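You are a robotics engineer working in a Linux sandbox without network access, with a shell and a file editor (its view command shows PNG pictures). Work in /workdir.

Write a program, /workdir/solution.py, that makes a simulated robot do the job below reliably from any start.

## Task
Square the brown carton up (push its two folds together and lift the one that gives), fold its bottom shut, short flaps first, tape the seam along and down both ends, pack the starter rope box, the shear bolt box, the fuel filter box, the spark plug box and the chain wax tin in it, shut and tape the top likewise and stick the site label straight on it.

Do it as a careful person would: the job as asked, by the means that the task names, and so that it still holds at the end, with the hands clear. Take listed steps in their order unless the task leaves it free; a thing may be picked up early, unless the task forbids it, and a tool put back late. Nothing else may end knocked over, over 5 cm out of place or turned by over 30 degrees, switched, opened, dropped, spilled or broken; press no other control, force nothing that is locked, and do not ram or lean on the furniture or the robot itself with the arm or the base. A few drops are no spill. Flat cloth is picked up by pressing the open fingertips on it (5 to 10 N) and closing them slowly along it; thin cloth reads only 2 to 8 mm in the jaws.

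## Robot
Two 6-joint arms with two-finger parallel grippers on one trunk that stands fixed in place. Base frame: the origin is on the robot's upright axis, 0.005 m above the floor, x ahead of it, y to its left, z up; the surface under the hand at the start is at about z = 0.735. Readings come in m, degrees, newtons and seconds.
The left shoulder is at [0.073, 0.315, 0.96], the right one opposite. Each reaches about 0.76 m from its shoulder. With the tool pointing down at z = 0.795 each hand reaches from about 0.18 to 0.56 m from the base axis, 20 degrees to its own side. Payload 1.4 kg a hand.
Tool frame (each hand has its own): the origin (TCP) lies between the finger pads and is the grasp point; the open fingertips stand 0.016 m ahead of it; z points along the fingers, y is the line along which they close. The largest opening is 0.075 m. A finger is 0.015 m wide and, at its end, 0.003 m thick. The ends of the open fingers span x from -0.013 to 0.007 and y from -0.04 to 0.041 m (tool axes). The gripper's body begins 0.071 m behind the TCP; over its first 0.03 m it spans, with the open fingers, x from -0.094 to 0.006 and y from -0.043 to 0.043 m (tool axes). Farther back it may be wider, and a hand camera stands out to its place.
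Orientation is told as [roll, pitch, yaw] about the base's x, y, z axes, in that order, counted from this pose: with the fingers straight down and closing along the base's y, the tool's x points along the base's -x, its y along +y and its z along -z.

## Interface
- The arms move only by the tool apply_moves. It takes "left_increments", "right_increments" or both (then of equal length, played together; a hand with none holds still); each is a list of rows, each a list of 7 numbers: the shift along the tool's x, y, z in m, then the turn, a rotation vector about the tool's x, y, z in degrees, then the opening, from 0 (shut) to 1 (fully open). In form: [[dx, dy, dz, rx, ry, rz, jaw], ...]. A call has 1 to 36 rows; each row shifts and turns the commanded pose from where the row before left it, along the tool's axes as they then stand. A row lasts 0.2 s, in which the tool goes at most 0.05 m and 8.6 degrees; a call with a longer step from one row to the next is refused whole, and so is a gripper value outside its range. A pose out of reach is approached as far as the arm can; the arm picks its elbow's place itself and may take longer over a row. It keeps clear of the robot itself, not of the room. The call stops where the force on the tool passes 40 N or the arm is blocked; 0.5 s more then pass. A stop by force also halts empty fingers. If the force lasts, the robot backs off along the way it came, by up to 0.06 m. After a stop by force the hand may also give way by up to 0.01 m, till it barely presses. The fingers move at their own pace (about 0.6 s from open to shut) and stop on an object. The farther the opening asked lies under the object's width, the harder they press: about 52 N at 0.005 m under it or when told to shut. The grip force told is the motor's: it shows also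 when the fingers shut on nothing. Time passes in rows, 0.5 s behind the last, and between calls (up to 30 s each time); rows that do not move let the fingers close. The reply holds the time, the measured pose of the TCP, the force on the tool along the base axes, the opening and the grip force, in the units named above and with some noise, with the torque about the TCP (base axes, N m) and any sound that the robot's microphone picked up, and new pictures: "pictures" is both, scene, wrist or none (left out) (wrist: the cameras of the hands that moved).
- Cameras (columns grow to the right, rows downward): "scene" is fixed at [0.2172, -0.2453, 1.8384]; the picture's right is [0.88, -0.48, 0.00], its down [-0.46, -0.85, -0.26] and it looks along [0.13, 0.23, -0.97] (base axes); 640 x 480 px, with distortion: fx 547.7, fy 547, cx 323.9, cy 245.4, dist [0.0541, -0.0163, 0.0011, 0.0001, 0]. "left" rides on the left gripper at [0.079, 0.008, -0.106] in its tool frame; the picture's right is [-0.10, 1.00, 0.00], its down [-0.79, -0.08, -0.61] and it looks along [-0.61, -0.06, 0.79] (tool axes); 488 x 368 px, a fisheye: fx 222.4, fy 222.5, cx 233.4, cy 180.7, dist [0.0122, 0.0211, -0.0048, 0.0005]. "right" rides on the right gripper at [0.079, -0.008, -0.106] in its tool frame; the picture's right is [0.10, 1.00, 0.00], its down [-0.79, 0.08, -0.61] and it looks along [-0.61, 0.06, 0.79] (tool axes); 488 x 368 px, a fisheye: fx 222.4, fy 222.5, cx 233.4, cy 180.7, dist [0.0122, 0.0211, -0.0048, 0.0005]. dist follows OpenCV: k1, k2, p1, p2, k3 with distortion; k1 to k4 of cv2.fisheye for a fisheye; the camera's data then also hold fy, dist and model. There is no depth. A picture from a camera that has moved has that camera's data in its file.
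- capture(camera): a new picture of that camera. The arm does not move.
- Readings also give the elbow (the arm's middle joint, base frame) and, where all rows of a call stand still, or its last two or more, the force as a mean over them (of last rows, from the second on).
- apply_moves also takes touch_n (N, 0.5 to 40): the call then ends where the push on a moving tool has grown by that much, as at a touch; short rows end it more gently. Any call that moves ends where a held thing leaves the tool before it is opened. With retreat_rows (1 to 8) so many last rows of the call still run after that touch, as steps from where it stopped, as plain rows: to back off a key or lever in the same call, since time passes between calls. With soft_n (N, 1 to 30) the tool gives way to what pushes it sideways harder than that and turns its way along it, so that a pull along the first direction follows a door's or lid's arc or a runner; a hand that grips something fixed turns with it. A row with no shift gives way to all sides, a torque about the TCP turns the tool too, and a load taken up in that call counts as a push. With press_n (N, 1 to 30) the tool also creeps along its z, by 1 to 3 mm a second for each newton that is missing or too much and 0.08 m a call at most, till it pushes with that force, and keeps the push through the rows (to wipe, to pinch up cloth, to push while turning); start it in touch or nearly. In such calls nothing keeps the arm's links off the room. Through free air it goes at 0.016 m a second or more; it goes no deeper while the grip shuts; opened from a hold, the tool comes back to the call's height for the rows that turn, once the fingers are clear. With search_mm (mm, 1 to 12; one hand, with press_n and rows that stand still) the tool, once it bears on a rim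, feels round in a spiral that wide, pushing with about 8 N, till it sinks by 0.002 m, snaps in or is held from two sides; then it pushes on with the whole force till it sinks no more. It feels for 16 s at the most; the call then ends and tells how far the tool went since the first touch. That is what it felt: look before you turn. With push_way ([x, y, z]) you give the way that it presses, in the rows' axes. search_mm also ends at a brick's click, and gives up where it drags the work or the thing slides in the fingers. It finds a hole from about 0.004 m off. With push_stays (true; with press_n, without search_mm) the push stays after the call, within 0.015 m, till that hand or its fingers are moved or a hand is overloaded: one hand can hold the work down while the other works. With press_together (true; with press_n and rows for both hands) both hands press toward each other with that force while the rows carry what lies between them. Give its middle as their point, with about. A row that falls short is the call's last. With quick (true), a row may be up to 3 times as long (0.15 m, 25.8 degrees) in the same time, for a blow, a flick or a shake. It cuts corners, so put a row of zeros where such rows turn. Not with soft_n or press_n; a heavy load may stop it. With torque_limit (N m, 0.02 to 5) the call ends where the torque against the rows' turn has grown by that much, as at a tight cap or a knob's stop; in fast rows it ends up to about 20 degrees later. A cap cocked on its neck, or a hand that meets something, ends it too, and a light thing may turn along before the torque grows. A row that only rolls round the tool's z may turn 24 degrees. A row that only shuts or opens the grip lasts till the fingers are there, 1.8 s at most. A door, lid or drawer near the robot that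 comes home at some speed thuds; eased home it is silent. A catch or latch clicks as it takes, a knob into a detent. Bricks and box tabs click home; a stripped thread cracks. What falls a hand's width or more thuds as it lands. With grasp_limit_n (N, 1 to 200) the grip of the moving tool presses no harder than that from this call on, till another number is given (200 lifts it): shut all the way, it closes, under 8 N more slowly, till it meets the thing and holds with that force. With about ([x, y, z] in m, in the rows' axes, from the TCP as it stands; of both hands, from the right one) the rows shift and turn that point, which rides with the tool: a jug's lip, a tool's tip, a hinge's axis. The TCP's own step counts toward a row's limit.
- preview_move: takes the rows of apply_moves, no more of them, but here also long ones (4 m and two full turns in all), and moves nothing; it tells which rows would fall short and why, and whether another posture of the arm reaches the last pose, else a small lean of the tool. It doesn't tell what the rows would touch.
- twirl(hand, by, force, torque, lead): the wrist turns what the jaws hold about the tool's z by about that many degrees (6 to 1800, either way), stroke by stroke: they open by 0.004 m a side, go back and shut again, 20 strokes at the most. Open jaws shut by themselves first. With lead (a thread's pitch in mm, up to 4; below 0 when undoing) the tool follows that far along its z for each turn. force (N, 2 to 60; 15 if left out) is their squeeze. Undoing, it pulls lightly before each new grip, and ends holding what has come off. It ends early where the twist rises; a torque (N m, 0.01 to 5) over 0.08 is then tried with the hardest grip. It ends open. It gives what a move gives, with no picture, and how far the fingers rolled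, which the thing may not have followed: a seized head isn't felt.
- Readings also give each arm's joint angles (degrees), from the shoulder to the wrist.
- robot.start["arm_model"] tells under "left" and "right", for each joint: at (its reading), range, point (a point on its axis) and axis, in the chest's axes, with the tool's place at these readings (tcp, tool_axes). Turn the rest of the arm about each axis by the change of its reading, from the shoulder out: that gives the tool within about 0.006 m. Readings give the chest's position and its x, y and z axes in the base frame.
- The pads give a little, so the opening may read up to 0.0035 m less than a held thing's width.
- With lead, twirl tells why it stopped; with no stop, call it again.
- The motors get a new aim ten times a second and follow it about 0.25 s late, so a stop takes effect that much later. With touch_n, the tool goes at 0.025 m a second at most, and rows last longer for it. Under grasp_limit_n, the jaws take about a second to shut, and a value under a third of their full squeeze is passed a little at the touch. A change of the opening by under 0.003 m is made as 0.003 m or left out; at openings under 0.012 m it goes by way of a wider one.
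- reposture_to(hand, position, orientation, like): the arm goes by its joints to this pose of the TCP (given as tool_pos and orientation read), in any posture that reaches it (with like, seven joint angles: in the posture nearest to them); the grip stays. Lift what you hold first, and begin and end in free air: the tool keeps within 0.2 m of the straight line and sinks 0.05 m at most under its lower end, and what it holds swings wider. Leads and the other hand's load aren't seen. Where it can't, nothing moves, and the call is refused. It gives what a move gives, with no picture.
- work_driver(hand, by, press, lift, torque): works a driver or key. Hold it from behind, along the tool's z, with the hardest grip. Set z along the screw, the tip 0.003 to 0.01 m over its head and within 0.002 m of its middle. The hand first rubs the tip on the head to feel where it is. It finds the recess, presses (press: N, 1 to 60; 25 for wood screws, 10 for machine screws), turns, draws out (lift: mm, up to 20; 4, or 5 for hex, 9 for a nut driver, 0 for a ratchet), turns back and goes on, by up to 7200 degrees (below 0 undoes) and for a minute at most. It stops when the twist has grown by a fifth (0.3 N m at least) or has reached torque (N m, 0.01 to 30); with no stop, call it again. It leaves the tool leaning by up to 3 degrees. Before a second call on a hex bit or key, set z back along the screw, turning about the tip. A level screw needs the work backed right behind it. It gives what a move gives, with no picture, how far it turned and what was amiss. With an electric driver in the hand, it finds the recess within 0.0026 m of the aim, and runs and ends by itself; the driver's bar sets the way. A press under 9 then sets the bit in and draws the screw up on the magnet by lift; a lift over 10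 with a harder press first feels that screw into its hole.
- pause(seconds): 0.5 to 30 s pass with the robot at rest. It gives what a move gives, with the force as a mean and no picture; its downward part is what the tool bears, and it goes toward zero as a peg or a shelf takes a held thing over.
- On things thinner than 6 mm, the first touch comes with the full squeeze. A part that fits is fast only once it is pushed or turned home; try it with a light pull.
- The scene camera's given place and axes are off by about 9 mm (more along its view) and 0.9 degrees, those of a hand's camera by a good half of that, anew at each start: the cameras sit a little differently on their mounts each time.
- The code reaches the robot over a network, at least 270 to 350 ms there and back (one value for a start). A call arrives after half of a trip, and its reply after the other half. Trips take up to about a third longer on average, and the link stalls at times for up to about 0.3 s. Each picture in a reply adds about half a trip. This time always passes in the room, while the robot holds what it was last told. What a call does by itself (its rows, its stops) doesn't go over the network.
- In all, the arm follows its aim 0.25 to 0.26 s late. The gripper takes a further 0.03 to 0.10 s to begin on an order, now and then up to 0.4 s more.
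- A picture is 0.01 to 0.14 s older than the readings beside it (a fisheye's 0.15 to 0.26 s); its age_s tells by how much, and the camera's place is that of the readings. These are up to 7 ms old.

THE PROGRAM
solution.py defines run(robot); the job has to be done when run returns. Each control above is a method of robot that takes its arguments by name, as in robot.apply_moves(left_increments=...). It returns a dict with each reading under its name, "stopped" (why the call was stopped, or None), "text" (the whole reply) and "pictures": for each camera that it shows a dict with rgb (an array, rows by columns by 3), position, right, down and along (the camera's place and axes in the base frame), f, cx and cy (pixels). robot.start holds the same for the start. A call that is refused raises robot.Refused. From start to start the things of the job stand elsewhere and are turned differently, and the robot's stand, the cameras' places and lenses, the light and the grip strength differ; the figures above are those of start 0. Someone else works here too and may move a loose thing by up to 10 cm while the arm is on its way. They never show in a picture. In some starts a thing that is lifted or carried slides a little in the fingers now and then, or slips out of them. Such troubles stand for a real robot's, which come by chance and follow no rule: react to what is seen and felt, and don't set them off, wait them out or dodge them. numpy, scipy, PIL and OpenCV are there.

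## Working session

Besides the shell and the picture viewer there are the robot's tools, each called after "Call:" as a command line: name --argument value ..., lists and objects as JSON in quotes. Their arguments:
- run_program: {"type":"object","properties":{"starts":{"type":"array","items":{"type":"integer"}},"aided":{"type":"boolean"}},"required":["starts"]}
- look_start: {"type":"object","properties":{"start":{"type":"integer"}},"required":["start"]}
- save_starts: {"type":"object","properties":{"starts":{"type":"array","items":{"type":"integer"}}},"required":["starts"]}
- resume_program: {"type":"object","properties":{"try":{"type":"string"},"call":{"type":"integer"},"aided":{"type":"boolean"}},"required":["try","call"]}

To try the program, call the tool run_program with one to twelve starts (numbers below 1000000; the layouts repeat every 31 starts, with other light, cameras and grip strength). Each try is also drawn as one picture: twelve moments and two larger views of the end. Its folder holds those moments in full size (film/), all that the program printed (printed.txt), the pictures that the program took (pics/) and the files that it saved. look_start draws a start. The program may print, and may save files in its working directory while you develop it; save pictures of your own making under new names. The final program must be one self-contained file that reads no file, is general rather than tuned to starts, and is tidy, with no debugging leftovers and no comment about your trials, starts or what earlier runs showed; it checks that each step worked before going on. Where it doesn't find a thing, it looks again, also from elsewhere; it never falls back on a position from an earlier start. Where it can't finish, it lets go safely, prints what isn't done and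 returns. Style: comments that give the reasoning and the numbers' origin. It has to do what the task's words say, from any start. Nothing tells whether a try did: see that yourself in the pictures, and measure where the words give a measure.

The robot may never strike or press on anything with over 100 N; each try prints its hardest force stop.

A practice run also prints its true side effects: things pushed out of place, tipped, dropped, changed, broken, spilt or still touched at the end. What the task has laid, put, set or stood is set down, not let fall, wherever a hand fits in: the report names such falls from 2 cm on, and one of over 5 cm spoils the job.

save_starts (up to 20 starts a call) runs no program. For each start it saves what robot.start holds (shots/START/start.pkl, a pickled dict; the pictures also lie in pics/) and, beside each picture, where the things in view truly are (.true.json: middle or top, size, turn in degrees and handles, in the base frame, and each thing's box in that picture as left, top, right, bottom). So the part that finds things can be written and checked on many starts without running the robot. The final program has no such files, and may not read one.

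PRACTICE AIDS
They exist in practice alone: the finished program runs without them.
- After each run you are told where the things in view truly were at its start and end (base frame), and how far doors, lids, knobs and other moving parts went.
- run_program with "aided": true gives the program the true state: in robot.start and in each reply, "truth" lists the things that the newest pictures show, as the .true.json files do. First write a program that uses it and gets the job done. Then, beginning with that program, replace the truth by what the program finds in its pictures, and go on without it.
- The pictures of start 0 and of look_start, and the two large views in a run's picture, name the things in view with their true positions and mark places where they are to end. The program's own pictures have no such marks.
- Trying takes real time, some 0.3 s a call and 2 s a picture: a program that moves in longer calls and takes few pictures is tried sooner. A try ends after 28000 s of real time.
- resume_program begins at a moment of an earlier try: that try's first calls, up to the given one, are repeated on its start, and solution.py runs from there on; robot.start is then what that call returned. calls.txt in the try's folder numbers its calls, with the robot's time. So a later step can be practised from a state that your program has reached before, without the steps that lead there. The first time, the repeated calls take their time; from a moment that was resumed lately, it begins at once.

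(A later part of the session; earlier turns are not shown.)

```bash
cd /workdir && cat src/b_motion.py
```

```text
# ---------------------------------------------------------------- moving the arms

# The joints give like springs (degrees per N m, from 80 and 10 N m per radian), and friction makes
# them trail their command by TRAIL. Unseen by the motors, the links bend by a further 7 % of that
# give and the gears have a little play. All this is fed forward, so that a hand gets to where it
# is sent and pushes there with the force that is asked.
GIVE = np.degrees(1 / np.array([80, 80, 80, 10, 10, 10]))
TRAIL = np.array([0.2, 0.68, 0.6, 0.46, 0.41, 0.37])
BEND, PLAY = 0.07 * GIVE, 0.12
SWEEP = np.array([1.7, 1.7, 1.4, 1, 1, 1])  # how far a degree of each joint moves the hand
NO_FORCE = np.zeros(3)
FINGERTIP = TIP * Z

# Where a hand is to go: the tool's pose, the jaws' gap (None keeps it), the force that it is to
# exert there and the point of the tool frame that exerts it.
Aim = namedtuple("Aim", "pose gap force at", defaults=(None, NO_FORCE, FINGERTIP))
# What a hand carries: its weight, and its centre of mass, pose and shape in the tool frame.
Load = namedtuple("Load", "weight centre seat blocks balls",
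                  defaults=(0.0, FINGERTIP, None, (), np.zeros((0, 4))))


class Arm(Chain):
    """One arm: what it was last told, what it reads, and how its readings are off."""

    def __init__(self, name, reply):
        super().__init__(SIDES[name], 0.74)  # good to a centimetre; the survey measures it
        self.name = name
        self.zero_error = np.zeros(6)
        self.heading = np.zeros(6)  # the way each joint last went, from -1 to 1
        self.load = Load()
        self.read(reply)
        self.command = self.read_pose
        self.mount = inv(self.read_pose) @ camera_pose(reply["pictures"][name])
        self.aim = Aim(self.links(self.read_joints)[-1], OPENING)
        self.grey = None  # the table's colour in this hand's camera
        self.motor_aim = self.read_joints

    def read(self, reply):
        self.read_pose = shift(*reply[self.name + "_tool_pos"])
        turned = Rotation.from_euler("xyz", reply[self.name + "_orientation"], degrees=True)
        self.read_pose[:3, :3] = turned.as_matrix() * [-1, 1, -1]
        self.read_joints = np.delete(reply[self.name + "_joint angles"], 2)
        self.gap = reply[self.name + "_finger_gap"]
        self.felt = np.array(reply[self.name + "_force"])

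    def strain(self, q, aim):
        """The joint torques from load and push, and the joints' unread bending with them."""
        frames = self.links(q)
        outer = (self.torques(frames, apply(frames[-1], aim.at), -aim.force)
                 + self.torques(frames, apply(frames[-1], self.load.centre),
                           -self.load.weight * Z))
        total = outer + self.own_weight(frames)
        # The play is taken up the way the torque goes; an unloaded link lags behind its motor.
        return outer, BEND * total + PLAY * np.tanh(total * GIVE * 9 - self.heading * 2)

    @property
    def joints(self):
        q = self.read_joints + self.zero_error
        return q + self.strain(q, self.aim)[1]

    @property
    def pose(self):
        return self.links(self.joints)[-1]

    @property
    def tip(self):
        return apply(self.pose, FINGERTIP)

    def command_for(self, aim):
        q, margin = self.joints_for(aim.pose)
        if margin < -4:  # more than any zero error could make up for
            raise Failed(f"the {self.name} hand cannot reach that far")
        outer, bent = self.strain(q, aim)
        q = q - self.zero_error - GIVE * outer
        self.heading = np.clip(self.heading + (q - self.motor_aim) / 0.12, -1, 1)
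        self.motor_aim = q
        # The elbow is kept a little bent: stretched, it could go over to the other side.
        q = np.clip(q - bent + TRAIL * self.heading, JOINT_LOW + [1, 1, 18, 1, 1, 1], JOINT_HIGH - 1)
        return Chain(self.side).links(q)[-1]


def blend(a, b, share):
    """An aim part of the way from a to b; b's point of action goes along a straight line."""
    at = shift(*b.at)
    return Aim(between(a.pose @ at, b.pose @ at, share) @ inv(at), b.gap,
               a.force + (b.force - a.force) * share, b.at)


def rows_needed(a, b, step, swing):
    change = change_of(a, b)
    return int(max(norm(change[:3]) / step, norm(change[3:]) / swing) + 0.999)


def eased(routes):
    """Joint angles, row by row, along lines from each arm's aim through its route."""
    routes = {arm: np.array([arm.joints_for(arm.aim.pose)[0], *route]) for arm, route in routes.items()}
    along = {arm: np.r_[0, np.cumsum(norm(np.diff(route, axis=0) * SWEEP))]
             for arm, route in routes.items()}
    count = int(max(way[-1] for way in along.values()) / 9) + 4
    shares = np.cumsum(np.minimum(np.minimum(np.arange(count) + 1, count - np.arange(count)), 4))
    return {arm: np.transpose([np.interp(shares / shares[-1] * along[arm][-1], along[arm], column)
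                               for column in route.T]) for arm, route in routes.items()}


class Rig:
    """The robot with both its arms."""

    def __init__(self, robot):
        self.robot = robot
        self.left, self.right = self.arms = [Arm(name, robot.start) for name in SIDES]

    def call(self, control, **arguments):
        try:
            reply = getattr(self.robot, control)(**arguments)
        except self.robot.Refused as refusal:
            raise Failed(f"{control} was refused: {refusal}") from refusal
        for arm in self.arms:
            arm.read(reply)
        return reply

    def move(self, paths, speed=0.12, rest=0, **options):
        """Take arms through their lists of aims, in step with each other, and then stand still
        for some rows. Returns the last reply, with all that was heard on the way."""
        rows = {arm: [] for arm in paths}
        before = {arm: (arm.aim, arm.command) for arm in paths}
        try:
            for k in range(max(map(len, paths.values())) + rest):
                self.add_rows(rows, {arm: path[min(k, len(path) - 1)]
                                     for arm, path in paths.items()}, speed)
        except Failed:
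            for arm in paths:
                arm.aim, arm.command = before[arm]
            raise
        heard, count = "", max(map(len, rows.values()))
        for first in range(0, count, 36):
            part = {arm.name + "_increments": rows[arm][first:first + 36] for arm in paths}
            reply = self.call("apply_moves", **part, **options)
            heard += str(reply.get("heard") or "")
            if reply["stopped"] or any("out of reach" in key for key in reply):
                self.lose_track(paths)
                raise Failed(f"a move ended early ({reply['stopped'] or 'out of reach'})")
        return dict(reply, heard=heard)

    @staticmethod
    def add_rows(rows, goals, speed):
        """Rows of 0.2 s to the goals; a turn counts as a shift 0.2 m from its axis, and a force
        builds up by 2 N a row at most."""
        starts = {arm: arm.aim for arm in goals}
        count = max(max(rows_needed(arm.aim.pose, goal.pose, 0.2 * speed, np.degrees(speed)),
                        int(norm(goal.force - arm.aim.force) / 2), 1)
                    for arm, goal in goals.items())
        for k in range(count):
            commands = {}
            for arm, goal in goals.items():
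                goal = goal._replace(gap=arm.aim.gap if goal.gap is None else goal.gap)
                arm.aim = blend(starts[arm], goal, (k + 1) / count)
                commands[arm] = arm.command_for(arm.aim)
            parts = max(1, *(rows_needed(arm.command, commands[arm], 0.049, 8.5) for arm in goals))
            for arm, command in commands.items():
                poses = [between(arm.command, command, n / parts) for n in range(parts + 1)]
                rows[arm] += [[*change_of(a, b).tolist(), float(arm.aim.gap / OPENING)]
                              for a, b in zip(poses, poses[1:])]
                arm.command = command

    def lose_track(self, arms):
        """After a broken-off call the command is unknown; going to the pose as read sets it."""
        for arm in arms:
            pose = arm.command = arm.read_pose
            angles = Rotation.from_matrix(pose[:3, :3] * [-1, 1, -1]).as_euler("xyz", degrees=True)
            try:
                self.call("reposture_to", hand=arm.name, position=pose[:3, 3].tolist(),
                          orientation=angles.tolist())
            except Failed:
                pass  # a stop by force has itself put the command there
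            arm.aim = Aim(arm.pose, arm.aim.gap)

    def swing(self, ways, gap=None):
        """Take arms through joint angles, one set of them a row."""
        return self.move({arm: [Aim(pose, gap) for pose in arm.links(way)[:, -1]]
                          for arm, way in ways.items()}, speed=0.5)

    def look(self, arms=None):
        """New views from the hands' cameras. A picture is up to 0.26 s old and the arm trails by
        as much again, so the arms first stand still."""
        arms = arms or self.arms
        reply = self.move({arm: [arm.aim] for arm in arms}, pictures="wrist")
        return [View(reply["pictures"][arm.name], arm, self.arms) for arm in arms]
```

```bash
cd /workdir && cat src/c_cameras.py src/d_shapes.py
```

```text
# ---------------------------------------------------------------- the cameras and their calibration

def camera_pose(picture):
    pose = shift(*picture["position"])
    axes = np.column_stack([picture["right"], picture["down"], picture["along"]])
    pose[:3, :3] = Rotation.from_matrix(axes).as_matrix()
    return pose


class View:
    """A picture from a hand's fisheye camera, with the state of both arms when it was taken."""

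    def __init__(self, picture, arm, arms):
        self.rgb = np.ascontiguousarray(picture["rgb"], np.uint8)
        self.focal = np.array([picture["f"], picture["fy"]])
        self.centre = np.array([picture["cx"], picture["cy"]])
        self.lens = np.r_[picture["dist"][::-1], 1]
        self.arm = arm
        self.states = {each: (each.joints - each.zero_error, each.gap) for each in arms}
        self.maps = {}
        self.place()

    def joints(self, arm):
        return self.states[arm][0] + arm.zero_error

    def place(self):
        self.pose = self.arm.links(self.joints(self.arm))[-1] @ self.arm.mount
        self.inverse = inv(self.pose)

    def project(self, points):
        return self.pixels(apply(self.inverse, points))

    def pixels(self, points):
        """Where points of the camera's frame show."""
        angle = np.minimum(np.arctan2(norm(points[..., :2]), points[..., 2]), 1.6)
        radius = angle * np.polyval(self.lens, angle ** 2)
        return unit(points[..., :2]) * radius[..., None] * self.focal + self.centre

    def rays(self, pixels):
        flat = (pixels - self.centre) / self.focal
        angles = np.linspace(0, 1.6, 400)
        angle = np.interp(norm(flat), angles * np.polyval(self.lens, angles ** 2), angles)[..., None]
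        return np.concatenate([unit(flat) * np.sin(angle), np.cos(angle)], -1)


def features(view, sisters):
    """SIFT features as rays and descriptors. What stays dark in all pictures of one camera is its
    own gripper or the lens's rim, and is left out."""
    usual = np.percentile([other.rgb[..., 1] for other in sisters], 85, axis=0)
    free = cv2.erode(np.uint8(usual > 0.6 * np.median(usual)), np.ones((9, 9)))
    sift = cv2.SIFT_create(1500, contrastThreshold=0.015)
    points, marks = sift.detectAndCompute(cv2.cvtColor(view.rgb, cv2.COLOR_RGB2GRAY), free)
    # OpenCV's doubling of the picture moves its key points by a quarter of a pixel.
    return (view.rays(np.array([point.pt for point in points]) - 0.25),
            np.sqrt(marks / marks.sum(1, keepdims=True)))


def matches(one, two, pose_one, pose_two):
    """Index pairs of features that look alike and agree with one motion of the camera."""
    alike = one[1] @ two[1].T
    i, j = np.arange(len(alike)), alike.argmax(1)
    best, mutual = alike[i, j], alike.argmax(0)[j] == i
    alike[i, j] = 0
    a, b = one[0] @ pose_one[:3, :3].T, two[0][j] @ pose_two[:3, :3].T
    roughly = np.abs(np.cross(a, b) @ unit(pose_two[:3, 3] - pose_one[:3, 3])) < 0.25
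    keep = mutual & (1 - best < 0.7 * (1 - alike.max(1))) & roughly & ((a * b).sum(1) > 0.5)
    if keep.sum() < 15:
        return np.zeros((0, 2), int)
    a, b = one[0][keep], two[0][j[keep]]
    _, agree = cv2.findEssentialMat(a[:, :2] / a[:, 2:], b[:, :2] / b[:, 2:], np.eye(3),
                                    cv2.RANSAC, 0.99, 0.008)
    return np.c_[i, j][keep][(agree[:, 0] > 0) & (agree.sum() >= 12)]


def sightings(views):
    """For each sighting of a point seen three times or more: its view, its point and its ray."""
    found = [features(view, [v for v in views if v.arm is view.arm]) for view in views]
    poses = [view.pose for view in views]
    first = np.cumsum([0] + [len(rays) for rays, _ in found])
    pairs = np.vstack([matches(found[a], found[b], poses[a], poses[b]) + first[[a, b]]
                       for a, b in itertools.combinations(range(len(views)), 2)])
    graph = coo_matrix((np.ones(len(pairs)), pairs.T), shape=(first[-1], first[-1]))
    point = connected_components(graph, directed=False)[1]
    keep = np.bincount(point)[point] >= 3
    return (np.repeat(np.arange(len(views)), np.diff(first))[keep],
            np.unique(point[keep], return_inverse=True)[1],
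            np.vstack([rays for rays, _ in found])[keep])


def gather(shape, index, values):
    total = np.zeros(shape + values.shape[1:])
    np.add.at(total, index, values)
    return total


def calibrate(views, arms):
    """Find each arm's joint zeros and its camera's true seat by bundle adjustment on the room.

    Every camera pose is free, but tied to the pose that the corrected arm would give it; the two
    shoulders thus fix the frame. Returns the points that fit within a pixel or so.
    """
    seen, point, ray = sightings(views)
    count, points = len(views), point.max() + 1

    def shoulder_error(arm, own):
        """However far its zeros are off, a hand is only millimetres out in the usual posture."""
        usual = np.array([0, 15, 90, 75, 90, 0])
        return own[12:] + (arm.links(usual) - arm.links(usual + own[:6]))[-1, :3, 3]

    def expected(view, errors):
        arm, own = view.arm, errors.reshape(2, 15)[arms.index(view.arm)]
        return (shift(*shoulder_error(arm, own)) @ arm.links(view.joints(arm) + own[:6])[-1]
                @ arm.mount @ nudge(own[6:12]))

    # How far zeros, seats and tools are said to be off, and what the play leaves unexplained.
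    doubt = np.tile([0.4] * 3 + [3] * 3 + [0.004] * 3 + [0.35] * 3 + [0.003] * 3, 2)
    slack = np.tile([0.0006] * 3 + [0.11] * 3, count)
    errors = np.zeros(30)
    poses = np.array([view.pose for view in views])
    effect = np.vstack([np.transpose([change_of(pose, expected(view, e * 1e-4)) / 1e-4
                                      for e in np.eye(30)]) for view, pose in zip(views, poses)])
    tie = np.hstack([np.eye(6 * count), -effect]) / slack[:, None]
    where = gather((points,), point, (poses[seen] @ np.c_[ray, np.ones(len(ray))][..., None])[:, :3, 0])
    where /= np.bincount(point)[:, None]
    for sweep in range(36):
        axes = poses[seen, :3, :3]
        local = ((where[point] - poses[seen, :3, 3])[:, None] @ axes)[:, 0]
        toward = unit(local)
        miss = (toward - ray)[..., None]
        # Sightings count less the more they miss, on a scale that shrinks to under a pixel.
        scale = max(0.003, 0.1 * 0.8 ** sweep)
        weight = (1 / (1 + (norm(toward - ray) / scale) ** 2) / max(0.002, scale / 3) ** 2)[:, None, None]
        across = (np.eye(3) - toward[:, :, None] * toward[:, None]) / norm(local)[:, None, None]
        by_point = across @ axes.mT
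        by_pose = np.dstack([-across, np.radians(np.cross(np.eye(3), toward[:, None]))])
        # The points are eliminated from the normal equations, at first damped by their distance.
        distance = norm(where - poses[:, :3, 3].mean(0))
        loose = inv(gather((points,), point, weight * by_point.mT @ by_point)
                    + np.eye(3) / ((0.15 if sweep < 15 else 10) * distance[:, None, None]) ** 2)
        pull = gather((points,), point, weight * by_point.mT @ miss)
        shared = gather((count, points), (seen, point), weight * by_pose.mT @ by_point)
        passed, shared = (m.swapaxes(1, 2).reshape(6 * count, -1) for m in (shared @ loose, shared))
        normal = block_diag(*gather((count,), seen, weight * by_pose.mT @ by_pose)) - passed @ shared.T
        slope = gather((count,), seen, weight * by_pose.mT @ miss).ravel() - passed @ pull.ravel()
        apart = np.ravel([change_of(expected(view, errors), pose) for view, pose in zip(views, poses)])
        step = -np.linalg.solve(block_diag(normal, np.diag(doubt ** -2)) + tie.T @ tie,
                                np.r_[slope, errors / doubt ** 2] + tie.T @ (apart / slack))
        step *= sweep > 2  # the points find their rough distance first
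        errors += step[-30:]
        poses = poses @ [nudge(change) for change in step[:-30].reshape(count, 6)]
        stride = -(loose @ (pull + (step[:-30] @ shared).reshape(points, 3, 1)))[..., 0]
        where += unit(stride) * np.minimum(norm(stride), 0.4 * distance)[:, None]
    for arm, own in zip(arms, errors.reshape(2, 15)):
        arm.zero_error = arm.zero_error + own[:6]
        arm.mount = arm.mount @ nudge(own[6:12])
        arm.shoulder = shift(*shoulder_error(arm, own)) @ arm.shoulder
        arm.aim = arm.aim._replace(pose=arm.pose)
    for view in views:
        view.place()
    fitting = norm(toward - ray) < 0.006
    if fitting.mean() < 0.6:
        raise Failed("the cameras could not be calibrated")
    return where[np.bincount(point, fitting) >= 3]


# Joint angles, alike for both arms, from which the cameras see the whole table from 0.3 m up.
# They differ enough in every joint to tell the joints' zero errors apart.
SURVEY = [[18, 10, 80, 70, 120, 23], [1, 8, 118, 65, 134, 23], [-43, 22, 64, 68, 92, -7],
          [-61, 20, 101, 70, 44, 6], [-36, -9, 137, 36, 45, 42], [3, 32, 88, 72, 44, 4],
          [17, -19, 130, 12, 81, -46], [51, -36, 126, 51, 100, -46], [-15, 15, 90, 73, 50, -92]]


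# ---------------------------------------------------------------- shapes (measured in pictures)

def prism(outline, low, high):
    """The four-cornered faces of an upright prism over a convex outline."""
    count = len(outline)
    rings = [np.c_[outline, np.full(count, z)] for z in (low, high)]
    faces = [[rings[0][i - 1], rings[0][i], rings[1][i], rings[1][i - 1]] for i in range(count)]
    faces += [ring[[i, i + 1, -i - 2, -i - 1]] for ring in rings for i in range(count // 2 - 1)]
    return np.array(faces)


def rectangle(x0, x1, y0, y1):
    return np.array([[x0, y0], [x1, y0], [x1, y1], [x0, y1]])


def circle(x, y, radius, count=12):
    angles = np.arange(count) * 360 / count
    return np.c_[x + radius * cos(angles), y + radius * sin(angles)]


def sheet(x0, x1, y0, y1, z=0.0):
    return np.c_[rectangle(x0, x1, y0, y1), np.full(4, z)][None]


def block(x0, x1, y0, y1, z0, z1, pose=np.eye(4)):
    """An obstacle: the pose of its middle and its half sizes."""
    low, high = np.array([x0, y0, z0]), np.array([x1, y1, z1])
    return pose @ shift(*(low + high) / 2), (high - low) / 2


def balls_along(a, b, radius, spacing=None):
    count = int(norm(np.subtract(b, a)) / (spacing or radius)) + 2
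    return np.c_[np.linspace(a, b, count), np.full(count, radius)]


def balls_round(faces, spacing=0.02):
    """Small balls along the faces' edges."""
    balls = [balls_along(face[i - 1], face[i], 0.001, spacing) for face in faces for i in range(4)]
    return np.unique(np.vstack(balls).round(4), axis=0)


def balls_on(blocks):
    cube = prism(rectangle(-1, 1, -1, 1), -1, 1)[:4]
    return balls_round(np.vstack([apply(pose, cube * half) for pose, half in blocks]), 0.03)


def moved(pose, balls):
    """Balls (x, y, z, radius) carried by one pose or by each of an array of poses."""
    centres = balls[:, :3] @ pose[..., :3, :3].mT + pose[..., None, :3, 3]
    return np.concatenate([centres, np.broadcast_to(balls[:, 3:], centres[..., :1].shape)], -1)


def distance_to(blocks, balls):
    """The least gap between any of the blocks and each set of balls."""
    least = np.ones(balls.shape[:-2])
    for pose, half in blocks:
        out = np.abs((balls[..., :3] - pose[:3, 3]) @ pose[:3, :3]) - half
        gaps = norm(np.maximum(out, 0)) + np.minimum(out.max(-1), 0) - balls[..., 3]
        least = np.minimum(least, gaps.min(-1))
    return least


# A finger is a wedge: its sections' height over the tip, extent along -x, and thickness.
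FINGER = np.vstack([sheet(-width, 0.006, 0, thick, TIP - height) for height, width, thick in [
    (0, 0.009, 0.003), (0.01, 0.016, 0.004), (0.02, 0.025, 0.006), (0.03, 0.035, 0.009),
    (0.042, 0.047, 0.015), (0.055, 0.062, 0.022), (0.07, 0.088, 0.032)]])
PALM = prism(circle(-0.044, 0, 0.052), TIP - 0.1, TIP - 0.07)
FINGER_BALLS = balls_round(FINGER, 0.025)
PALM_BALLS = np.vstack([
    balls_round(PALM[:12], 0.03),
    balls_along([-0.044, 0, -0.08], -WRIST_TO_TCP, 0.033),  # motors
    balls_along([-0.01, 0, -0.125], [0.07, 0, -0.125], 0.012),  # the camera's stalk
    [[0.086, 0, -0.115, 0.026]]])  # the camera
CHEST = [block(-0.15, 0.12, -0.38, 0.38, 0.125, 0.19), block(-0.12, 0.08, -0.09, 0.09, -0.7, 1)]


def body_balls(frames):
    """Balls that outline palm, wrist and forearm."""
    return np.concatenate([
        moved(frames[..., 6, :, :], PALM_BALLS),
        moved(frames[..., 3, :, :], balls_along([0, 0, 0], WRIST_LINK * Z, 0.042)),
        moved(frames[..., 2, :, :], balls_along([-0.04, 0, 0], FOREARM * Z, 0.042))], -2)


def arm_balls(frames, gap, load=Load()):
    """The same with the fingers and what they hold."""
    finger = FINGER_BALLS + [0, gap / 2, 0, 0]
    front = np.vstack([finger, finger * [1, -1, 1, 1], load.balls])
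    return np.concatenate([moved(frames[..., 6, :, :], front), body_balls(frames)], -2)


def arm_blocks(frames, gap, load):
    """An arm as an obstacle for the other one."""
    half = gap / 2
    in_tool = [block(-0.035, 0.006, -half - 0.009, half + 0.009, -0.014, TIP),
               block(-0.065, 0.006, -half - 0.025, half + 0.025, -0.054, -0.014),
               block(-0.096, 0.008, -0.052, 0.052, -0.084, -0.05),
               block(-0.077, -0.011, -0.033, 0.033, -0.2, -0.084),
               block(-0.01, 0.11, -0.025, 0.025, -0.14, -0.09), *load.blocks]
    return ([(frames[6] @ pose, size) for pose, size in in_tool]
            + [block(-0.04, 0.04, -0.04, 0.04, -0.03, length + 0.03, frames[k])
               for k, length in ((2, FOREARM), (3, WRIST_LINK))])


# The carton: the walls' lengths between their hinges (on the inner faces) and their height, the
# flaps' depth, and the card. Short flaps are hinged one card lower, so that they lie underneath.
LONG, SHORT, HEIGHT, FLAP, CARD = 0.22, 0.15, 0.101, 0.075, 0.004


def carton_walls(corner=90.0):
    """Each wall's frame (x along it, y inward, z along the tube) and length, about the middle.
    In order: at -y, +x, +y and -x. corner is the angle at the fold between the last and first."""
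    half = LONG / 2 * X, SHORT / 2 * np.array([cos(corner), sin(corner), 0])
    return [(placed(*-half[1], 0), LONG), (placed(*half[0], corner), SHORT),
            (placed(*half[1], 180), LONG), (placed(*-half[0], 180 + corner), SHORT)]


def carton_panels(corner, flaps):
    """Frame, length and depth (along z) of the walls, the four flaps at +z and those at -z."""
    panels = []
    for k, (wall, length) in enumerate(carton_walls(corner)):
        rim = HEIGHT / 2 - CARD * (k % 2)
        panels += [(wall @ shift(z=-rim), length + CARD, 2 * rim)]
        panels += [(wall @ turn(Y, 180 * end) @ shift(z=rim) @ turn(X, -flaps[k + 4 * end]),
                    length - 0.006, FLAP) for end in (0, 1)]
    return panels


def carton_faces(corner, flaps):
    return np.array([apply(pose, [[-length / 2, y, 0], [length / 2, y, 0],
                                  [length / 2, y, depth], [-length / 2, y, depth]])
                     for pose, length, depth in carton_panels(corner, flaps) for y in (0, -CARD)])


# The things to pack: colour and size. The tin is round.
GOODS = {"starter rope box": ("blue", (0.08, 0.054, 0.024)),
         "shear bolt box": ("red", (0.07, 0.048, 0.03)),
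         "fuel filter box": ("green", (0.078, 0.04, 0.038)),
         "spark plug box": ("yellow", (0.088, 0.026, 0.026)),
         "chain wax tin": ("orange", (0.054, 0.054, 0.035))}

# The tape gun as it lies on its side plate: x from the handle to the roller, z up from its middle.
GUN_HALF = 0.029
HANDLE_Y = -0.0176
ROLLER, ROLLER_RADIUS = np.array([0.142, -0.051, 0]), 0.012
GUN_HANDLE = prism(rectangle(-0.15, -0.022, HANDLE_Y - 0.011, HANDLE_Y + 0.011), -0.014, 0.013)
GUN_ROLL = prism(circle(0.039, 0.0075, 0.054), -0.025, 0.024)
GUN_BOXES = [(-0.1535, -0.02, HANDLE_Y - 0.011, HANDLE_Y + 0.011, -GUN_HALF, GUN_HALF),
             (-0.016, 0.094, -0.048, 0.0625, -GUN_HALF, GUN_HALF),
             (0.094, 0.154, -0.063, -0.01, -GUN_HALF, GUN_HALF)]

# The label about its middle, x along it and away from the robot, and the feeder under it.
LABEL_HALF = np.array([0.057, 0.038])
LABEL_SHEET = sheet(-LABEL_HALF[0], LABEL_HALF[0], -LABEL_HALF[1], LABEL_HALF[1])
FEEDER_HEIGHT = 0.0755
FEEDER_BOXES = [(-0.033, 0.085, -0.06, 0.06, -FEEDER_HEIGHT, 0), (-0.057, 0, -0.045, 0.045, -0.015, 0)]

# The table's top about its middle; the leaflet, which leans back, about the middle of its foot.
TABLE_HALF = np.array([0.35, 0.65])
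TABLE_TOP = sheet(-TABLE_HALF[0], TABLE_HALF[0], -TABLE_HALF[1], TABLE_HALF[1], -0.003)
LEAFLET_SHEET = apply(turn(Y, -62), sheet(0, 0.3, -0.21, 0.21))
LEAFLET_BOXES = [(0.035 * k, 0.2, -0.21, 0.21, 0, 0.067 * (k + 1)) for k in range(4)]
```

```bash
cd /workdir && cat src/e_sight.py src/f_things.py
```

```text
# ---------------------------------------------------------------- finding things in pictures

# Colours with the table taken as neutral grey of brightness 1: the hue and how far it may be off,
# the least and greatest saturation, and the least brightness.
COLOURS = {"card": (31, 7, 0.25, 0.6, 0.35), "tape": (29, 9, 0.55, 1, 0.35),
           "blue": (220, 20, 0.22, 1, 0.6), "red": (0, 11, 0.28, 1, 0.5),
           "green": (124, 30, 0.22, 1, 0.4), "yellow": (47, 8, 0.36, 1, 0.6),
           "orange": (20, 7, 0.36, 1, 0.6), "gun": (14, 24, 0.45, 1, 0.45),
           "white": (0, 360, -1, 0.16, 1.3), "table": (0, 360, -1, 0.09, 0.62)}


def ramp(value, width):
    return np.clip(value / width, -1, 1)


def sample(image, pixels):
    """An image's values at pixels of any shape; zero outside."""
    grid = np.float32(pixels).reshape(len(pixels), -1, 2)
    values = cv2.remap(image, grid, None, cv2.INTER_LINEAR)
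    return values.reshape(pixels.shape[:-1] + image.shape[2:])


def rims(faces, count=6):
    """Points round each face, close enough together for a fisheye's bent lines."""
    shares = (np.arange(count) / count)[:, None]
    points = faces[:, :, None] + (np.roll(faces, -1, 1) - faces)[:, :, None] * shares
    return points.reshape(len(faces), -1, 3)


def silhouette(view, faces):
    mask = np.zeros(view.rgb.shape[:2], np.uint8)
    points = apply(view.inverse, rims(faces))
    for outline in view.pixels(points[points[..., 2].max(1) > 0]):
        cv2.fillPoly(mask, [np.int32(outline * 16)], 1, shift=4)
    return mask


def unhidden(view):
    """1 where a picture shows the room, 0 where it shows the robot or the lens's rim."""
    rows, columns = view.rgb.shape[:2]
    hidden = np.uint8(norm(np.dstack(np.meshgrid(range(columns), range(rows))) - view.centre)
                      > 1.08 * view.focal[0])
    for arm, (_, gap) in view.states.items():
        frames = arm.links(view.joints(arm))
        wedge = np.array([[a[i - 1], a[i], b[i], b[i - 1]] for a, b in zip(FINGER, FINGER[1:])
                          for i in range(4)]) + gap / 2 * Y
        hidden |= silhouette(view, apply(frames[-1], np.vstack([wedge, wedge * [1, -1, 1], PALM])))
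        balls = moved(view.inverse, body_balls(frames))
        for ball in balls[(balls[:, 3] > 0.01) & (balls[:, 2] > balls[:, 3])]:
            size = view.focal[0] * np.arcsin(ball[3] / norm(ball[:3]))
            cv2.circle(hidden, np.int32(view.pixels(ball[:3])).tolist(), int(size), 1, -1)
    return 1 - cv2.dilate(hidden, np.ones((9, 9)))


def balance(views):
    """Learn the table's colour in one camera: the bluish grey among all that is seen at its height."""
    ground = np.mgrid[0.3:0.62:0.01, -0.45:0.45:0.01, 0:1].reshape(3, -1).T
    shown = np.vstack([sample(view.rgb * unhidden(view)[..., None], view.project(ground))
                       for view in views]).astype(float)
    shown = shown[shown.min(1) > 50]
    warmth = (shown[:, 0] - shown[:, 2]) / shown.sum(1)
    low, high = np.percentile(warmth, [8, 40])
    return np.median(shown[(warmth > low) & (warmth < high)], axis=0)


def evidence(view, colour):
    """For each pixel: 1 if it has the colour, -1 if not, 0 if that can't be told."""
    if not view.maps:
        view.maps["hsv"] = cv2.cvtColor(np.float32(view.rgb / view.arm.grey), cv2.COLOR_RGB2HSV)
        view.maps["unhidden"] = unhidden(view)
    if colour not in view.maps:
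        hue, saturation, value = np.moveaxis(view.maps["hsv"], -1, 0)
        middle, off, least, most, bright = COLOURS[colour]
        found = np.min([ramp(off - np.abs(wrap(hue - middle)), 3), ramp(value - bright, 0.15),
                        ramp(saturation - least, 0.1)], axis=0)
        pale = ramp(most + 0.04 * (most == 1) - saturation, 0.04)
        # What is too deep a brown for card may be tape on it as well as the roll beside it.
        found = np.minimum(found, np.maximum(pale, 0) if colour == "card" else pale)
        # Closing wipes out print and slits.
        found = cv2.morphologyEx(np.float32(found), cv2.MORPH_CLOSE, np.ones((5, 5)))
        view.maps[colour] = found * view.maps["unhidden"]
    return view.maps[colour]


CELL = 0.005
GROUND = np.dstack(np.mgrid[0.05:0.95:CELL, -0.85:0.85:CELL])


def from_above(views, colour, height):
    """What the views say of a colour on a level plane; only what lies in it shows alike in all."""
    plane = np.dstack([GROUND, np.full(GROUND.shape[:2], height)])
    said = np.array([sample(evidence(view, colour), view.project(plane))
                     / norm(plane - view.pose[:3, 3]) ** 2 for view in views])
    return np.float32(said.sum(0) / (np.abs(said).sum(0) + 0.3))


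def likely_places(plan, faces, yaws):
    """(score, x, y, yaw) for each yaw, best first: where the faces, seen from above, lie on the
    colour and have none of it round them."""
    reach = int(norm(faces[..., :2]).max() / CELL) + 4
    places = []
    for yaw in yaws:
        inside = np.zeros((2 * reach + 1,) * 2, np.float32)
        for face in apply(turn(Z, yaw), faces):
            cv2.fillPoly(inside, [np.int32((face[:, 1::-1] / CELL + reach) * 16)], 1, shift=4)
        around = cv2.dilate(inside, np.ones((7, 7))) - inside
        score = cv2.filter2D(plan, -1, inside / inside.sum() - around / around.sum(),
                             borderType=cv2.BORDER_CONSTANT) / 2
        places.append((score.max(), *GROUND.reshape(-1, 2)[score.argmax()], yaw))
    return sorted(places, reverse=True)


def outline_misses(view, colour, faces, reach):
    """Along a model's outline: which of its rim points show, their outward normals and lengths in
    the picture, and how far out (in pixels; nan if nowhere near) the colour ends there."""
    ends = view.project(rims(faces, 12))
    middles = ends[:, 1::2].reshape(-1, 2)
    along = (np.roll(ends[:, ::2], -1, 1) - ends[:, ::2]).reshape(-1, 2)
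    normals = unit(along[:, ::-1] * [1, -1])
    mask, found = np.float32(silhouette(view, faces)), evidence(view, colour)
    sides = sample(mask, middles - 1.5 * normals) - sample(mask, middles + 1.5 * normals)
    shows = np.flatnonzero((np.abs(sides) > 0.6) & (sample(view.maps["unhidden"], middles) > 0))
    if not len(shows):
        return shows, np.zeros((0, 2)), np.zeros(0), np.zeros(0)
    normals = normals[shows] * np.sign(sides[shows, None])
    steps = np.arange(-reach - 3, reach + 3.1, 0.5)
    profile = sample(found, middles[shows, None] + steps[:, None] * normals[:, None])
    runs = cv2.blur(profile, (5, 1))
    inner, outer = runs[:, 3:-9], -runs[:, 9:-3]
    edge = (inner + outer) * (np.minimum(inner, outer) > 0.25)
    best = (edge * (1 - 0.25 * (steps[6:-6] / max(reach, 8)) ** 2)).argmax(1)
    misses = np.where(edge.max(1) > 0, steps[6:-6][best], np.nan)
    return shows, normals, np.minimum(norm(along[shows]), 25), misses


Fit = namedtuple("Fit", "values match shown doubt")
# How far from the outline, in pixels, the edges are sought in each round of a fit.
FROM_AFAR = (30, 25, 20, 14, 10, 7, 5, 4, 3, 3)


def fit(views, model, values, doubt, reaches=FROM_AFAR[3:]):
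    """Adjust a model's values until its outlines lie on the colours' edges in all the views.

    model(values) gives {colour: faces}. match is the share of the outline that lies within two
    pixels of an edge, shown the outline's length in pixels, doubt what is left of the first doubt.
    """
    first, doubt = np.array(values, float), np.array(doubt, float)
    values = first.copy()
    for reach in reaches:
        parts = model(values)
        varied = [model(values + change) for change in np.diag(doubt * 1e-3)]
        normal, slope = np.eye(len(values)), (first - values) / doubt
        matched = shown = 0.0
        for colour, faces in parts.items():
            points = np.array([rims(each[colour], 12)[:, 1::2].reshape(-1, 3)
                               for each in [parts] + varied])
            for view in views:
                shows, normals, lengths, misses = outline_misses(view, colour, faces, reach)
                pixels = view.project(points[:, shows])
                effect = ((pixels[1:] - pixels[0]) * normals).sum(-1) / 1e-3
                # About every 20 pixels of outline count as one measurement good to a pixel.
                weights = np.nan_to_num(lengths / 20 / (1 + (2.5 * misses / reach) ** 2))
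                normal += effect * weights @ effect.T
                slope += effect @ (weights * np.nan_to_num(misses))
                matched += lengths[np.abs(misses) <= 2].sum()
                shown += lengths.sum()
        values += np.linalg.solve(normal, slope) * doubt
    return Fit(values, matched / max(shown, 1), shown, np.sqrt(np.diag(inv(normal))) * doubt)


# ---------------------------------------------------------------- the things on the table

class Thing:
    """A rigid thing that lies on the table: how it looks, the room it takes, and where it is."""

    def __init__(self, name, colour, faces, boxes, yaws, height=0.0):
        self.name, self.colour, self.faces, self.boxes = name, colour, faces, boxes
        self.yaws = yaws  # the ways it may lie
        self.height = height  # of its frame over the table
        self.pose = None  # while it is not found yet, or in a hand

    def blocks(self):
        return [] if self.pose is None else [block(*box, self.pose) for box in self.boxes]

    def facing(self, tool):
        return self.pose

    def as_load(self, tool, weight=0.0, centre=(0, 0, 0)):
        """What a tool that grasps the thing from this pose will carry."""
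        seat = inv(tool) @ self.facing(tool)
        blocks = [block(*box, seat) for box in self.boxes]
        return Load(weight, apply(seat, centre), seat, blocks, balls_on(blocks))

    def fit_at(self, views, x, y, yaw):
        def model(v):
            return {self.colour: apply(placed(v[0], v[1], self.height, v[2]), self.faces)}
        return fit(views, model, [x, y, yaw], [0.02, 0.02, 12 if len(self.yaws) > 1 else 1e-3])

    def take(self, values):
        self.pose = placed(*values[:2], self.height, values[2])

    def accept(self, found):
        good = found.match > 0.55 and found.shown > 100
        if good:
            self.take(found.values)
        return good

    def refit(self, views):
        """Correct the pose by views in which the thing should be about where it was."""
        return self.accept(self.fit_at(views, *self.pose[:2, 3], yaw_of(self.pose)))

    def search(self, views, free):
        """Look for the thing on all the free cells of the ground plan."""
        level = self.height + self.faces[..., 2].mean()
        plan = np.where(free, from_above(views, self.colour, level), -1)
        fits = [self.fit_at(views, x, y, yaw)
                for score, x, y, yaw in likely_places(plan, self.faces, self.yaws)[:3] if score > 0.15]
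        return bool(fits) and self.accept(max(fits, key=lambda found: found.match))


class Good(Thing):
    """One of the things to pack; its frame is in the middle of its foot."""

    def __init__(self, name, colour, size):
        self.size = length, width, height = size
        self.round = length == width
        box = (-length / 2, length / 2, -width / 2, width / 2, 0, height)
        outline = circle(0, 0, length / 2) if self.round else rectangle(*box[:4])
        super().__init__(name, colour, prism(outline, 0, height), [box],
                         [0] if self.round else range(0, 180, 15))

    def facing(self, tool):
        """Of its poses that look alike, the one whose y is nearest to the tool's."""
        off = wrap(yaw_of(tool @ turn(Z, 90)) - 90 - yaw_of(self.pose))
        return self.pose @ turn(Z, off if self.round else 180 * (abs(off) > 90))


class Carton(Thing):
    """The carton, with its frame on the table under its middle. It changes shape: corner is the
    angle between its walls, flaps how far each is folded in, and tilt how it rests."""

    def __init__(self):
        super().__init__("carton", "card", None, None, range(-135, -40, 5))
        self.corner, self.flaps, self.tilt = 2.0, np.zeros(8), turn(X, 90)
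        self.reshape()

    def shape(self, corner, flaps):
        faces = apply(self.tilt, carton_faces(corner, flaps))
        return faces - faces[..., 2].min() * Z

    def reshape(self):
        self.faces = self.shape(self.corner, self.flaps)
        self.middle = -apply(self.tilt, carton_faces(self.corner, self.flaps))[..., 2].min()
        self.boxes = [np.c_[self.faces.min((0, 1)), self.faces.max((0, 1))].ravel()]

    @property
    def body(self):
        """The frame in its middle."""
        return self.pose @ shift(z=self.middle) @ self.tilt

    def blocks(self):
        if self.pose is None:
            return []
        return [block(-length / 2, length / 2, -CARD, 0, 0, depth, self.body @ pose)
                for pose, length, depth in carton_panels(self.corner, self.flaps)]

    def fit_at(self, views, x, y, yaw):
        def model(v):
            return {"card": apply(placed(v[0], v[1], 0, v[2]),
                                  self.shape(v[3], np.r_[v[4:], self.flaps[4:]]))}
        return fit(views, model, [x, y, yaw, self.corner, *self.flaps[:4]],
                   [0.03, 0.03, 10, 10, *(2 + self.flaps[:4] / 10)], FROM_AFAR)

    def take(self, values):
        super().take(values)
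        self.corner, self.flaps[:4] = values[3], values[4:]
        self.reshape()
```

```bash
cd /workdir && cat src/g_bench.py src/h_carrying.py
```

```text
# ---------------------------------------------------------------- looking and finding ways

AMPLE = 0.015  # more clearance than this is no better: a hand gets within about 5 mm of its aim
Choice = namedtuple("Choice", "score option")


def room(arm, path, blocks, load=None):
    """The least clearance along a path of aims; a degree from a joint's stop counts as 1.5 mm.
    Only the fingers and what they hold may touch the table."""
    q, margin = arm.joints_for(np.array([aim.pose for aim in path]))
    if margin.min() < 0:
        return -1.0
    frames = arm.links(q)
    gap = max(arm.gap if aim.gap is None else aim.gap for aim in path)
    return min(0.0015 * margin.min(), (body_balls(frames) @ [0, 0, 1, -1]).min() + 0.005,
               distance_to(blocks, arm_balls(frames, gap, load or arm.load)).min())


def rate(options, room_for):
    """Of (cost, option) pairs, the one with the most room beyond its cost."""
    chosen = Choice(-1.0, None)
    for cost, option in sorted(options, key=lambda pair: pair[0]):
        if AMPLE - cost <= chosen.score:
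            break
        spare = min(room_for(option), AMPLE)
        if spare > 0 and spare - cost > chosen.score:
            chosen = Choice(spare - cost, option)
    return chosen


def choose(options, room_for, what):
    option = rate(options, room_for).option
    if option is None:
        raise Failed(f"there is no room to {what}")
    return option


def choose_path(arm, options, blocks, what, load=None):
    return choose(options, lambda path: room(arm, path, blocks, load), what)


def best_room(arm, options, blocks, load=None):
    """The room along the best of some paths."""
    path = rate(options, lambda path: room(arm, path, blocks, load)).option
    return room(arm, path, blocks, load) if path else -1.0


def blocks_at(arm, aim):
    return arm_blocks(arm.links(arm.joints_for(aim.pose)[0]), aim.gap or 0, arm.load)


def carried(change, path):
    """A path that has gone along with a thing's change of pose."""
    return [aim._replace(pose=change @ aim.pose, force=change[:3, :3] @ aim.force) for aim in path]


class Bench(Rig):
    """The robot at its table, with all that lies on it."""

    def __init__(self, robot):
        super().__init__(robot)
        self.table = None
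        self.leaflet = Thing("leaflet", "white", LEAFLET_SHEET, LEAFLET_BOXES, range(-30, 31, 10))
        self.carton = Carton()
        self.gun = Thing("tape gun", "gun", np.vstack([GUN_HANDLE, GUN_ROLL]), GUN_BOXES,
                         range(-70, 71, 10), GUN_HALF)
        self.label = Thing("label", "white", LABEL_SHEET, FEEDER_BOXES, range(-60, 61, 10),
                           FEEDER_HEIGHT)
        self.goods = [Good(name, *looks) for name, looks in GOODS.items()]
        self.things = [self.leaflet, self.carton, self.gun, self.label, *self.goods]
        self.dice = np.random.default_rng(0)

    def obstacles(self, *but):
        return CHEST + [each for thing in self.things if thing not in but for each in thing.blocks()]

    def fixtures(self):
        """What has to stay where it is."""
        return self.obstacles(self.carton, *self.goods)

    def other_arm(self, arm, aim=None):
        """The other arm as obstacles: where it is, or at an aim."""
        other = self.arms[arm is self.left]
        return blocks_at(other, aim or other.aim)

    def on_table(self, points):
        """How far points are inside the table's rim."""
        inside = np.asarray(points)[..., :2] - self.table[:2, 3]
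        return (TABLE_HALF - np.abs(inside @ self.table[:2, :2])).min(-1)

    def route(self, arm, goal, blocks):
        """Joint angles that lead to an aim round the blocks: the shortest way through poses
        scattered above the straight one, of which only as many legs are checked as need be."""
        blocks = blocks + [block(-2, 2, -2, 2, -1, 0)]
        gap = max(arm.gap, goal.gap or 0)
        ends = np.array([arm.aim.pose, goal.pose])
        q = arm.joints_for(ends)[0]
        near = arm.links(q[0] + (q[1] - q[0]) * self.dice.random((150, 1))
                         + self.dice.normal(0, 15, (150, 6)))[:, -1]
        near[:, 2, 3] += self.dice.uniform(0, 0.3, 150)
        nodes, margin = arm.joints_for(np.vstack([*(shift(z=z) @ ends for z in (0.05, 0.12, 0.2)), near]))
        nodes = np.vstack([q, nodes[margin > 6]])

        def clearance(joints):
            return distance_to(blocks, arm_balls(arm.links(joints), gap, arm.load))

        # A swing keeps 3 cm clear of things, except near its ends where they are closer.
        spare = clearance(q)

        def clear(joints):
            needed = np.minimum(spare - 0.003 + 0.0005 * norm(joints[:, None] - q), 0.03).min(1)
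            return clearance(joints) >= needed

        nodes = nodes[clear(nodes)]
        cost, checked = norm((nodes[:, None] - nodes) * SWEEP) + 10, set()
        while len(checked) < 300:
            before, chain = dijkstra(cost, indices=0, return_predecessors=True)[1], [1]
            while chain[0] > 0:
                chain.insert(0, before[chain[0]])
            if chain[0] < 0:
                break
            legs = [leg for leg in zip(chain, chain[1:]) if leg not in checked]
            if not legs:
                return nodes[chain[1:]]
            a, b = legs[0]
            checked.add((a, b))
            if not clear(np.linspace(nodes[a], nodes[b], int(cost[a, b] / 4))).all():
                cost[a, b] = cost[b, a] = np.inf
        raise Failed(f"the {arm.name} arm finds no free way")

    def travel(self, goals):
        """Take arms through free air to their aims: together if they stay apart, else in turn."""
        for arm, goal in goals.items():
            if goal.gap is not None:
                arm.aim = arm.aim._replace(gap=goal.gap)
        if len(goals) == 2:
            ways = eased({arm: self.route(arm, goals[arm], self.obstacles()) for arm in goals})
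            left, right = (arm.links(ways[arm]) for arm in self.arms)
            if all(distance_to(arm_blocks(a, OPENING, self.left.load),
                               arm_balls(b, OPENING, self.right.load)) > 0.03
                   for a, b in zip(left, right)):
                self.swing(ways)
                return
        for arm in sorted(goals, key=lambda arm: -room(arm, [goals[arm]], self.other_arm(arm))):
            self.swing(eased({arm: self.route(arm, goals[arm], self.obstacles() + self.other_arm(arm))}))

    def viewpoint(self, arm, point, distance, blocks, aside=0.0):
        """A pose from which a hand's camera, on its own side of a point, looks down at it."""
        way = np.degrees(np.arctan2(*(point - arm.shoulder[:3, 3])[1::-1])) - arm.side * (15 + aside)
        options = []
        for yaw, pitch, further in itertools.product((-40, -20, 0, 20), (5, 20, 35, 50), (1, 1.2, 1.5)):
            # The middle of the picture beside the fingers is about 14 degrees off their line.
            pose = (hand(point, way + yaw, pitch) @ turn(Y, -14) @ shift(z=-distance * further)
                    @ turn(Y, 14) @ shift(*FINGERTIP - arm.mount[:3, 3]))
            options.append(((abs(yaw) + abs(pitch - 25)) / 4000 + (further - 1) / 50, [Aim(pose)]))
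        return choose(options, lambda path: room(arm, path, blocks) - 0.015, "look")[0]

    def views_of(self, point, arms, distance=0.36, aside=0.0):
        goals = {}
        for arm in arms:
            # An arm that stays, or whose pose is chosen already, is in the way of this one.
            beside = self.other_arm(arm, *goals.values()) if goals or len(arms) == 1 else []
            goals[arm] = self.viewpoint(arm, point, distance, self.obstacles() + beside, aside)
        self.travel(goals)
        return self.look(arms)

    def seen_in(self, thing, views):
        """Whether the views show a thing, where it was or elsewhere; its pose is then set."""
        if thing.pose is not None and thing.refit(views):
            return True
        # The gun and the leaflet have the colours of several other things.
        cells = np.dstack([GROUND, np.zeros(GROUND.shape) + 0.01])[:, :, None]
        alike = [each for other in (self.gun, self.leaflet) if other is not thing
                 for each in other.blocks()]
        return thing.search(views, (self.on_table(GROUND) > -0.03) & (distance_to(alike, cells) > 0))

    def find(self, thing, views=()):
        """Locate a thing in the views at hand; failing that, look at it, and then all round."""
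        if views and self.seen_in(thing, views):
            return
        arms = [arm for arm in self.arms if not arm.load.blocks]
        if thing.pose is not None:
            for distance, aside in ((0.38, 0), (0.45, -25)):
                views = self.views_of(apply(thing.pose, thing.faces.mean((0, 1))), arms, distance, aside)
                if self.seen_in(thing, views):
                    return
        views = []
        for arm in arms:
            for x, y in ((0.45, 0.05), (0.6, 0.3), (0.55, 0.55), (0.35, 0.45)):
                views += self.views_of(np.array([x, y * arm.side, 0]), [arm], 0.4, -15)
        if not self.seen_in(thing, views):
            raise Failed(f"the {thing.name} is nowhere to be seen")

    def reach_for(self, thing, plan):
        """Bring hands to the start of the paths that plan() gives, and return these paths as they
        have to run for where the thing is seen from there: it may have been moved meanwhile."""
        for _ in range(4):
            paths, before = plan(), thing.pose
            self.travel({arm: path[0] for arm, path in paths.items()})
            views = self.look(list(paths))
            if not thing.refit(views):
                self.find(thing, views)
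            elif (np.abs(change_of(before, thing.pose)) < [0.012] * 3 + [6] * 3).all():
                return {arm: carried(thing.pose @ inv(before), path) for arm, path in paths.items()}
        raise Failed(f"the {thing.name} is not where the hands expect it")

    def both_reach_for(self, options, what):
        """The same for both hands at the carton, each by the best of its options(arm)."""
        return self.reach_for(self.carton, lambda: {
            arm: choose_path(arm, options(arm), self.obstacles(self.carton), what) for arm in self.arms})

    def survey(self):
        """Look all round, calibrate arms and cameras, and find the table and all that is on it."""
        views = []
        for q in SURVEY:
            self.swing(eased({arm: [q] for arm in self.arms}), gap=0)
            views += self.look()
        points = calibrate(views, self.arms)
        for arm in self.arms:
            arm.grey = balance([view for view in views if view.arm is arm])
        _, x, y, yaw = likely_places(from_above(views, "table", 0), TABLE_TOP, range(-24, 25, 3))[0]
        top = fit(views, lambda v: {"table": apply(nudge(v), TABLE_TOP)}, [x, y, 0, 0, 0, yaw],
                  [0.05, 0.05, 0.01, 1, 1, 3], FROM_AFAR)
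        if top.match < 0.4:
            raise Failed("the table's rim is not to be seen")
        self.table = placed(*top.values[:2], 0, top.values[5])
        for arm in self.arms:
            arm.shoulder = self.table @ inv(nudge(top.values)) @ arm.shoulder
            arm.aim = arm.aim._replace(pose=arm.pose)
        for view in views:
            view.place()
        # Nothing on the table but the leaflet is higher than the feeder.
        high = points[(self.on_table(points) > 0) & (np.abs(points[:, 2] - 0.18) < 0.09)]
        self.leaflet.pose = placed(*np.median(high, axis=0)[:2], 0, yaw) @ shift(-0.09, -0.02)
        for _ in range(3):
            self.leaflet.take(self.leaflet.fit_at(views, *self.leaflet.pose[:2, 3],
                                                  yaw_of(self.leaflet.pose)).values)
        for thing in [thing for thing in self.things[1:] if not self.seen_in(thing, views)]:
            self.find(thing)


# ---------------------------------------------------------------- taking and putting down

GENTLE_GRIP = 12  # newtons; a light box is spoilt by a hard grip


def persist(step, *arguments, tries=3):
    """Do a step that starts from what it sees; try again if it fails."""
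    for left in reversed(range(tries)):
        try:
            return step(*arguments)
        except Failed as trouble:
            if not left:
                raise
            print(f"Once more, since {trouble}.")
            back_off(arguments[0])


def back_off(bench):
    """Draw the empty hands back along their fingers, and up."""
    for arm in bench.arms:
        if not arm.load.blocks:
            ways = [(cost, [Aim(shift(z=up) @ arm.pose @ shift(z=-back))]) for cost, back, up in
                    ((0, 0.05, 0.04), (0.002, 0.06, 0), (0.002, 0, 0.06), (0.01, 0.02, 0.01))]
            path = rate(ways, lambda path: room(arm, path, CHEST)).option
            if path:
                bench.move({arm: path}, speed=0.06)


def take(bench, arm, thing, plan, width, force, weight, centre):
    """Grasp a thing at the end of the path that plan() gives, and lift it."""
    path = bench.reach_for(thing, lambda: {arm: plan()})[arm]
    bench.move({arm: path}, speed=0.08)
    bench.move({arm: [path[-1]._replace(gap=0)]}, grasp_limit_n=force)
    if abs(arm.gap - width) > 0.007:
        bench.move({arm: path[::-1]}, speed=0.06)
        raise Failed(f"the grasp missed the {thing.name}")
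    arm.load = thing.as_load(arm.pose, weight, centre)
    thing.pose = None
    bench.move({arm: [Aim(shift(z=0.05) @ path[-1].pose)]}, speed=0.06)


def grasps_of(good, arm):
    """Paths that put the jaws across a box's width, or across the tin, with their tips low."""
    gap = min(good.size[1] + 0.022, OPENING)
    outward = np.degrees(np.arctan2(*(good.pose - arm.shoulder)[1::-1, 3]))
    yaws = outward + np.arange(-75, 76, 25) if good.round else yaw_of(good.pose) + np.array([0, 180])
    for yaw, pitch, lean in itertools.product(yaws, (0, 12, 24, 36, 48, -12), (0, -8, 8, -16, 16)):
        pose = hand(good.pose[:3, 3] + 0.007 * Z, yaw, pitch, lean) @ shift(-0.012 * sin(pitch))
        yield (abs(pitch) / 6000 + abs(lean) / 2000 + abs(wrap(yaw - outward)) / 1e5,
               [Aim(shift(z=0.05) @ pose @ shift(z=-0.035), gap), Aim(shift(z=0.05) @ pose, gap),
                Aim(pose, gap)])


def lowering(pose, load, gap):
    """The path that sets a load down at a pose, with the gap to which the jaws will open."""
    return [Aim(shift(z=height) @ pose @ inv(load.seat), gap) for height in (0.06, 0.01, -0.001)]


def take_good(bench, arm, good, room_after):
    """Take a thing to pack by a grasp for which room_after(load) says that it can be put down."""
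    def plan():
        blocks = bench.obstacles(good) + bench.other_arm(arm)

        def room_for(path):
            spare = room(arm, path, blocks)
            return min(spare, room_after(good.as_load(path[-1].pose))) if spare > 0 else spare

        return choose(grasps_of(good, arm), room_for, f"take the {good.name} and put it down")

    take(bench, arm, good, plan, good.size[1], GENTLE_GRIP, 0.7, good.size[2] / 2 * Z)


def set_down(bench, arm, thing, path):
    """Follow a path with the jaws shut, open them at its end and go back along it."""
    bench.travel({arm: Aim(path[0].pose)})
    bench.move({arm: [Aim(aim.pose) for aim in path]}, speed=0.06)
    thing.pose, arm.load = arm.pose @ arm.load.seat, Load()
    thing.pose = placed(*thing.pose[:2, 3], thing.height, yaw_of(thing.pose))
    bench.move({arm: [Aim(path[-1].pose), path[-1], *path[::-1]]}, speed=0.08)


def parking_places(bench, arm, good, keep_out):
    """Free places for a thing to pack; near ones, where it is easy to take again, cost least."""
    blocks, outline = bench.obstacles(good), balls_on([block(*good.boxes[0])])
    for way, far, yaw in itertools.product(range(-30, 91, 3), np.arange(0.2, 0.63, 0.02), (0, -35, 35)):
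        pose = placed(*arm.shoulder[:2, 3], 0, way * arm.side) @ placed(far, 0, 0, yaw)
        around = moved(pose, outline)
        if (bench.on_table(around).min() > 0.015 and distance_to(blocks, around) > 0.03
                and distance_to(keep_out, around) > 0.02):
            yield norm(pose[:3, 3] - good.pose[:3, 3]) / 100 + max(far - 0.44, 0) / 30 + abs(yaw) / 3e4, pose


def park(bench, good, keep_out):
    arm = bench.right if good.round else bench.left
    gap = min(good.size[1] + 0.016, OPENING)
    places = list(parking_places(bench, arm, good, keep_out))

    def ways(load):
        return [(cost, lowering(pose, load, gap)) for cost, pose in places]

    take_good(bench, arm, good, lambda load: best_room(arm, ways(load), bench.obstacles(good), load))
    set_down(bench, arm, good, choose_path(arm, ways(arm.load), bench.obstacles(), "put it down"))
    bench.find(good, bench.look([arm]))
    if in_the_way(good, keep_out):
        raise Failed(f"the {good.name} is still in the way")


def in_the_way(good, keep_out):
    return distance_to(keep_out, balls_on(good.blocks())) < 0.008


def make_way(bench, keep_out):
    for good in bench.goods:
        if in_the_way(good, keep_out):
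            persist(park, bench, good, keep_out)
```

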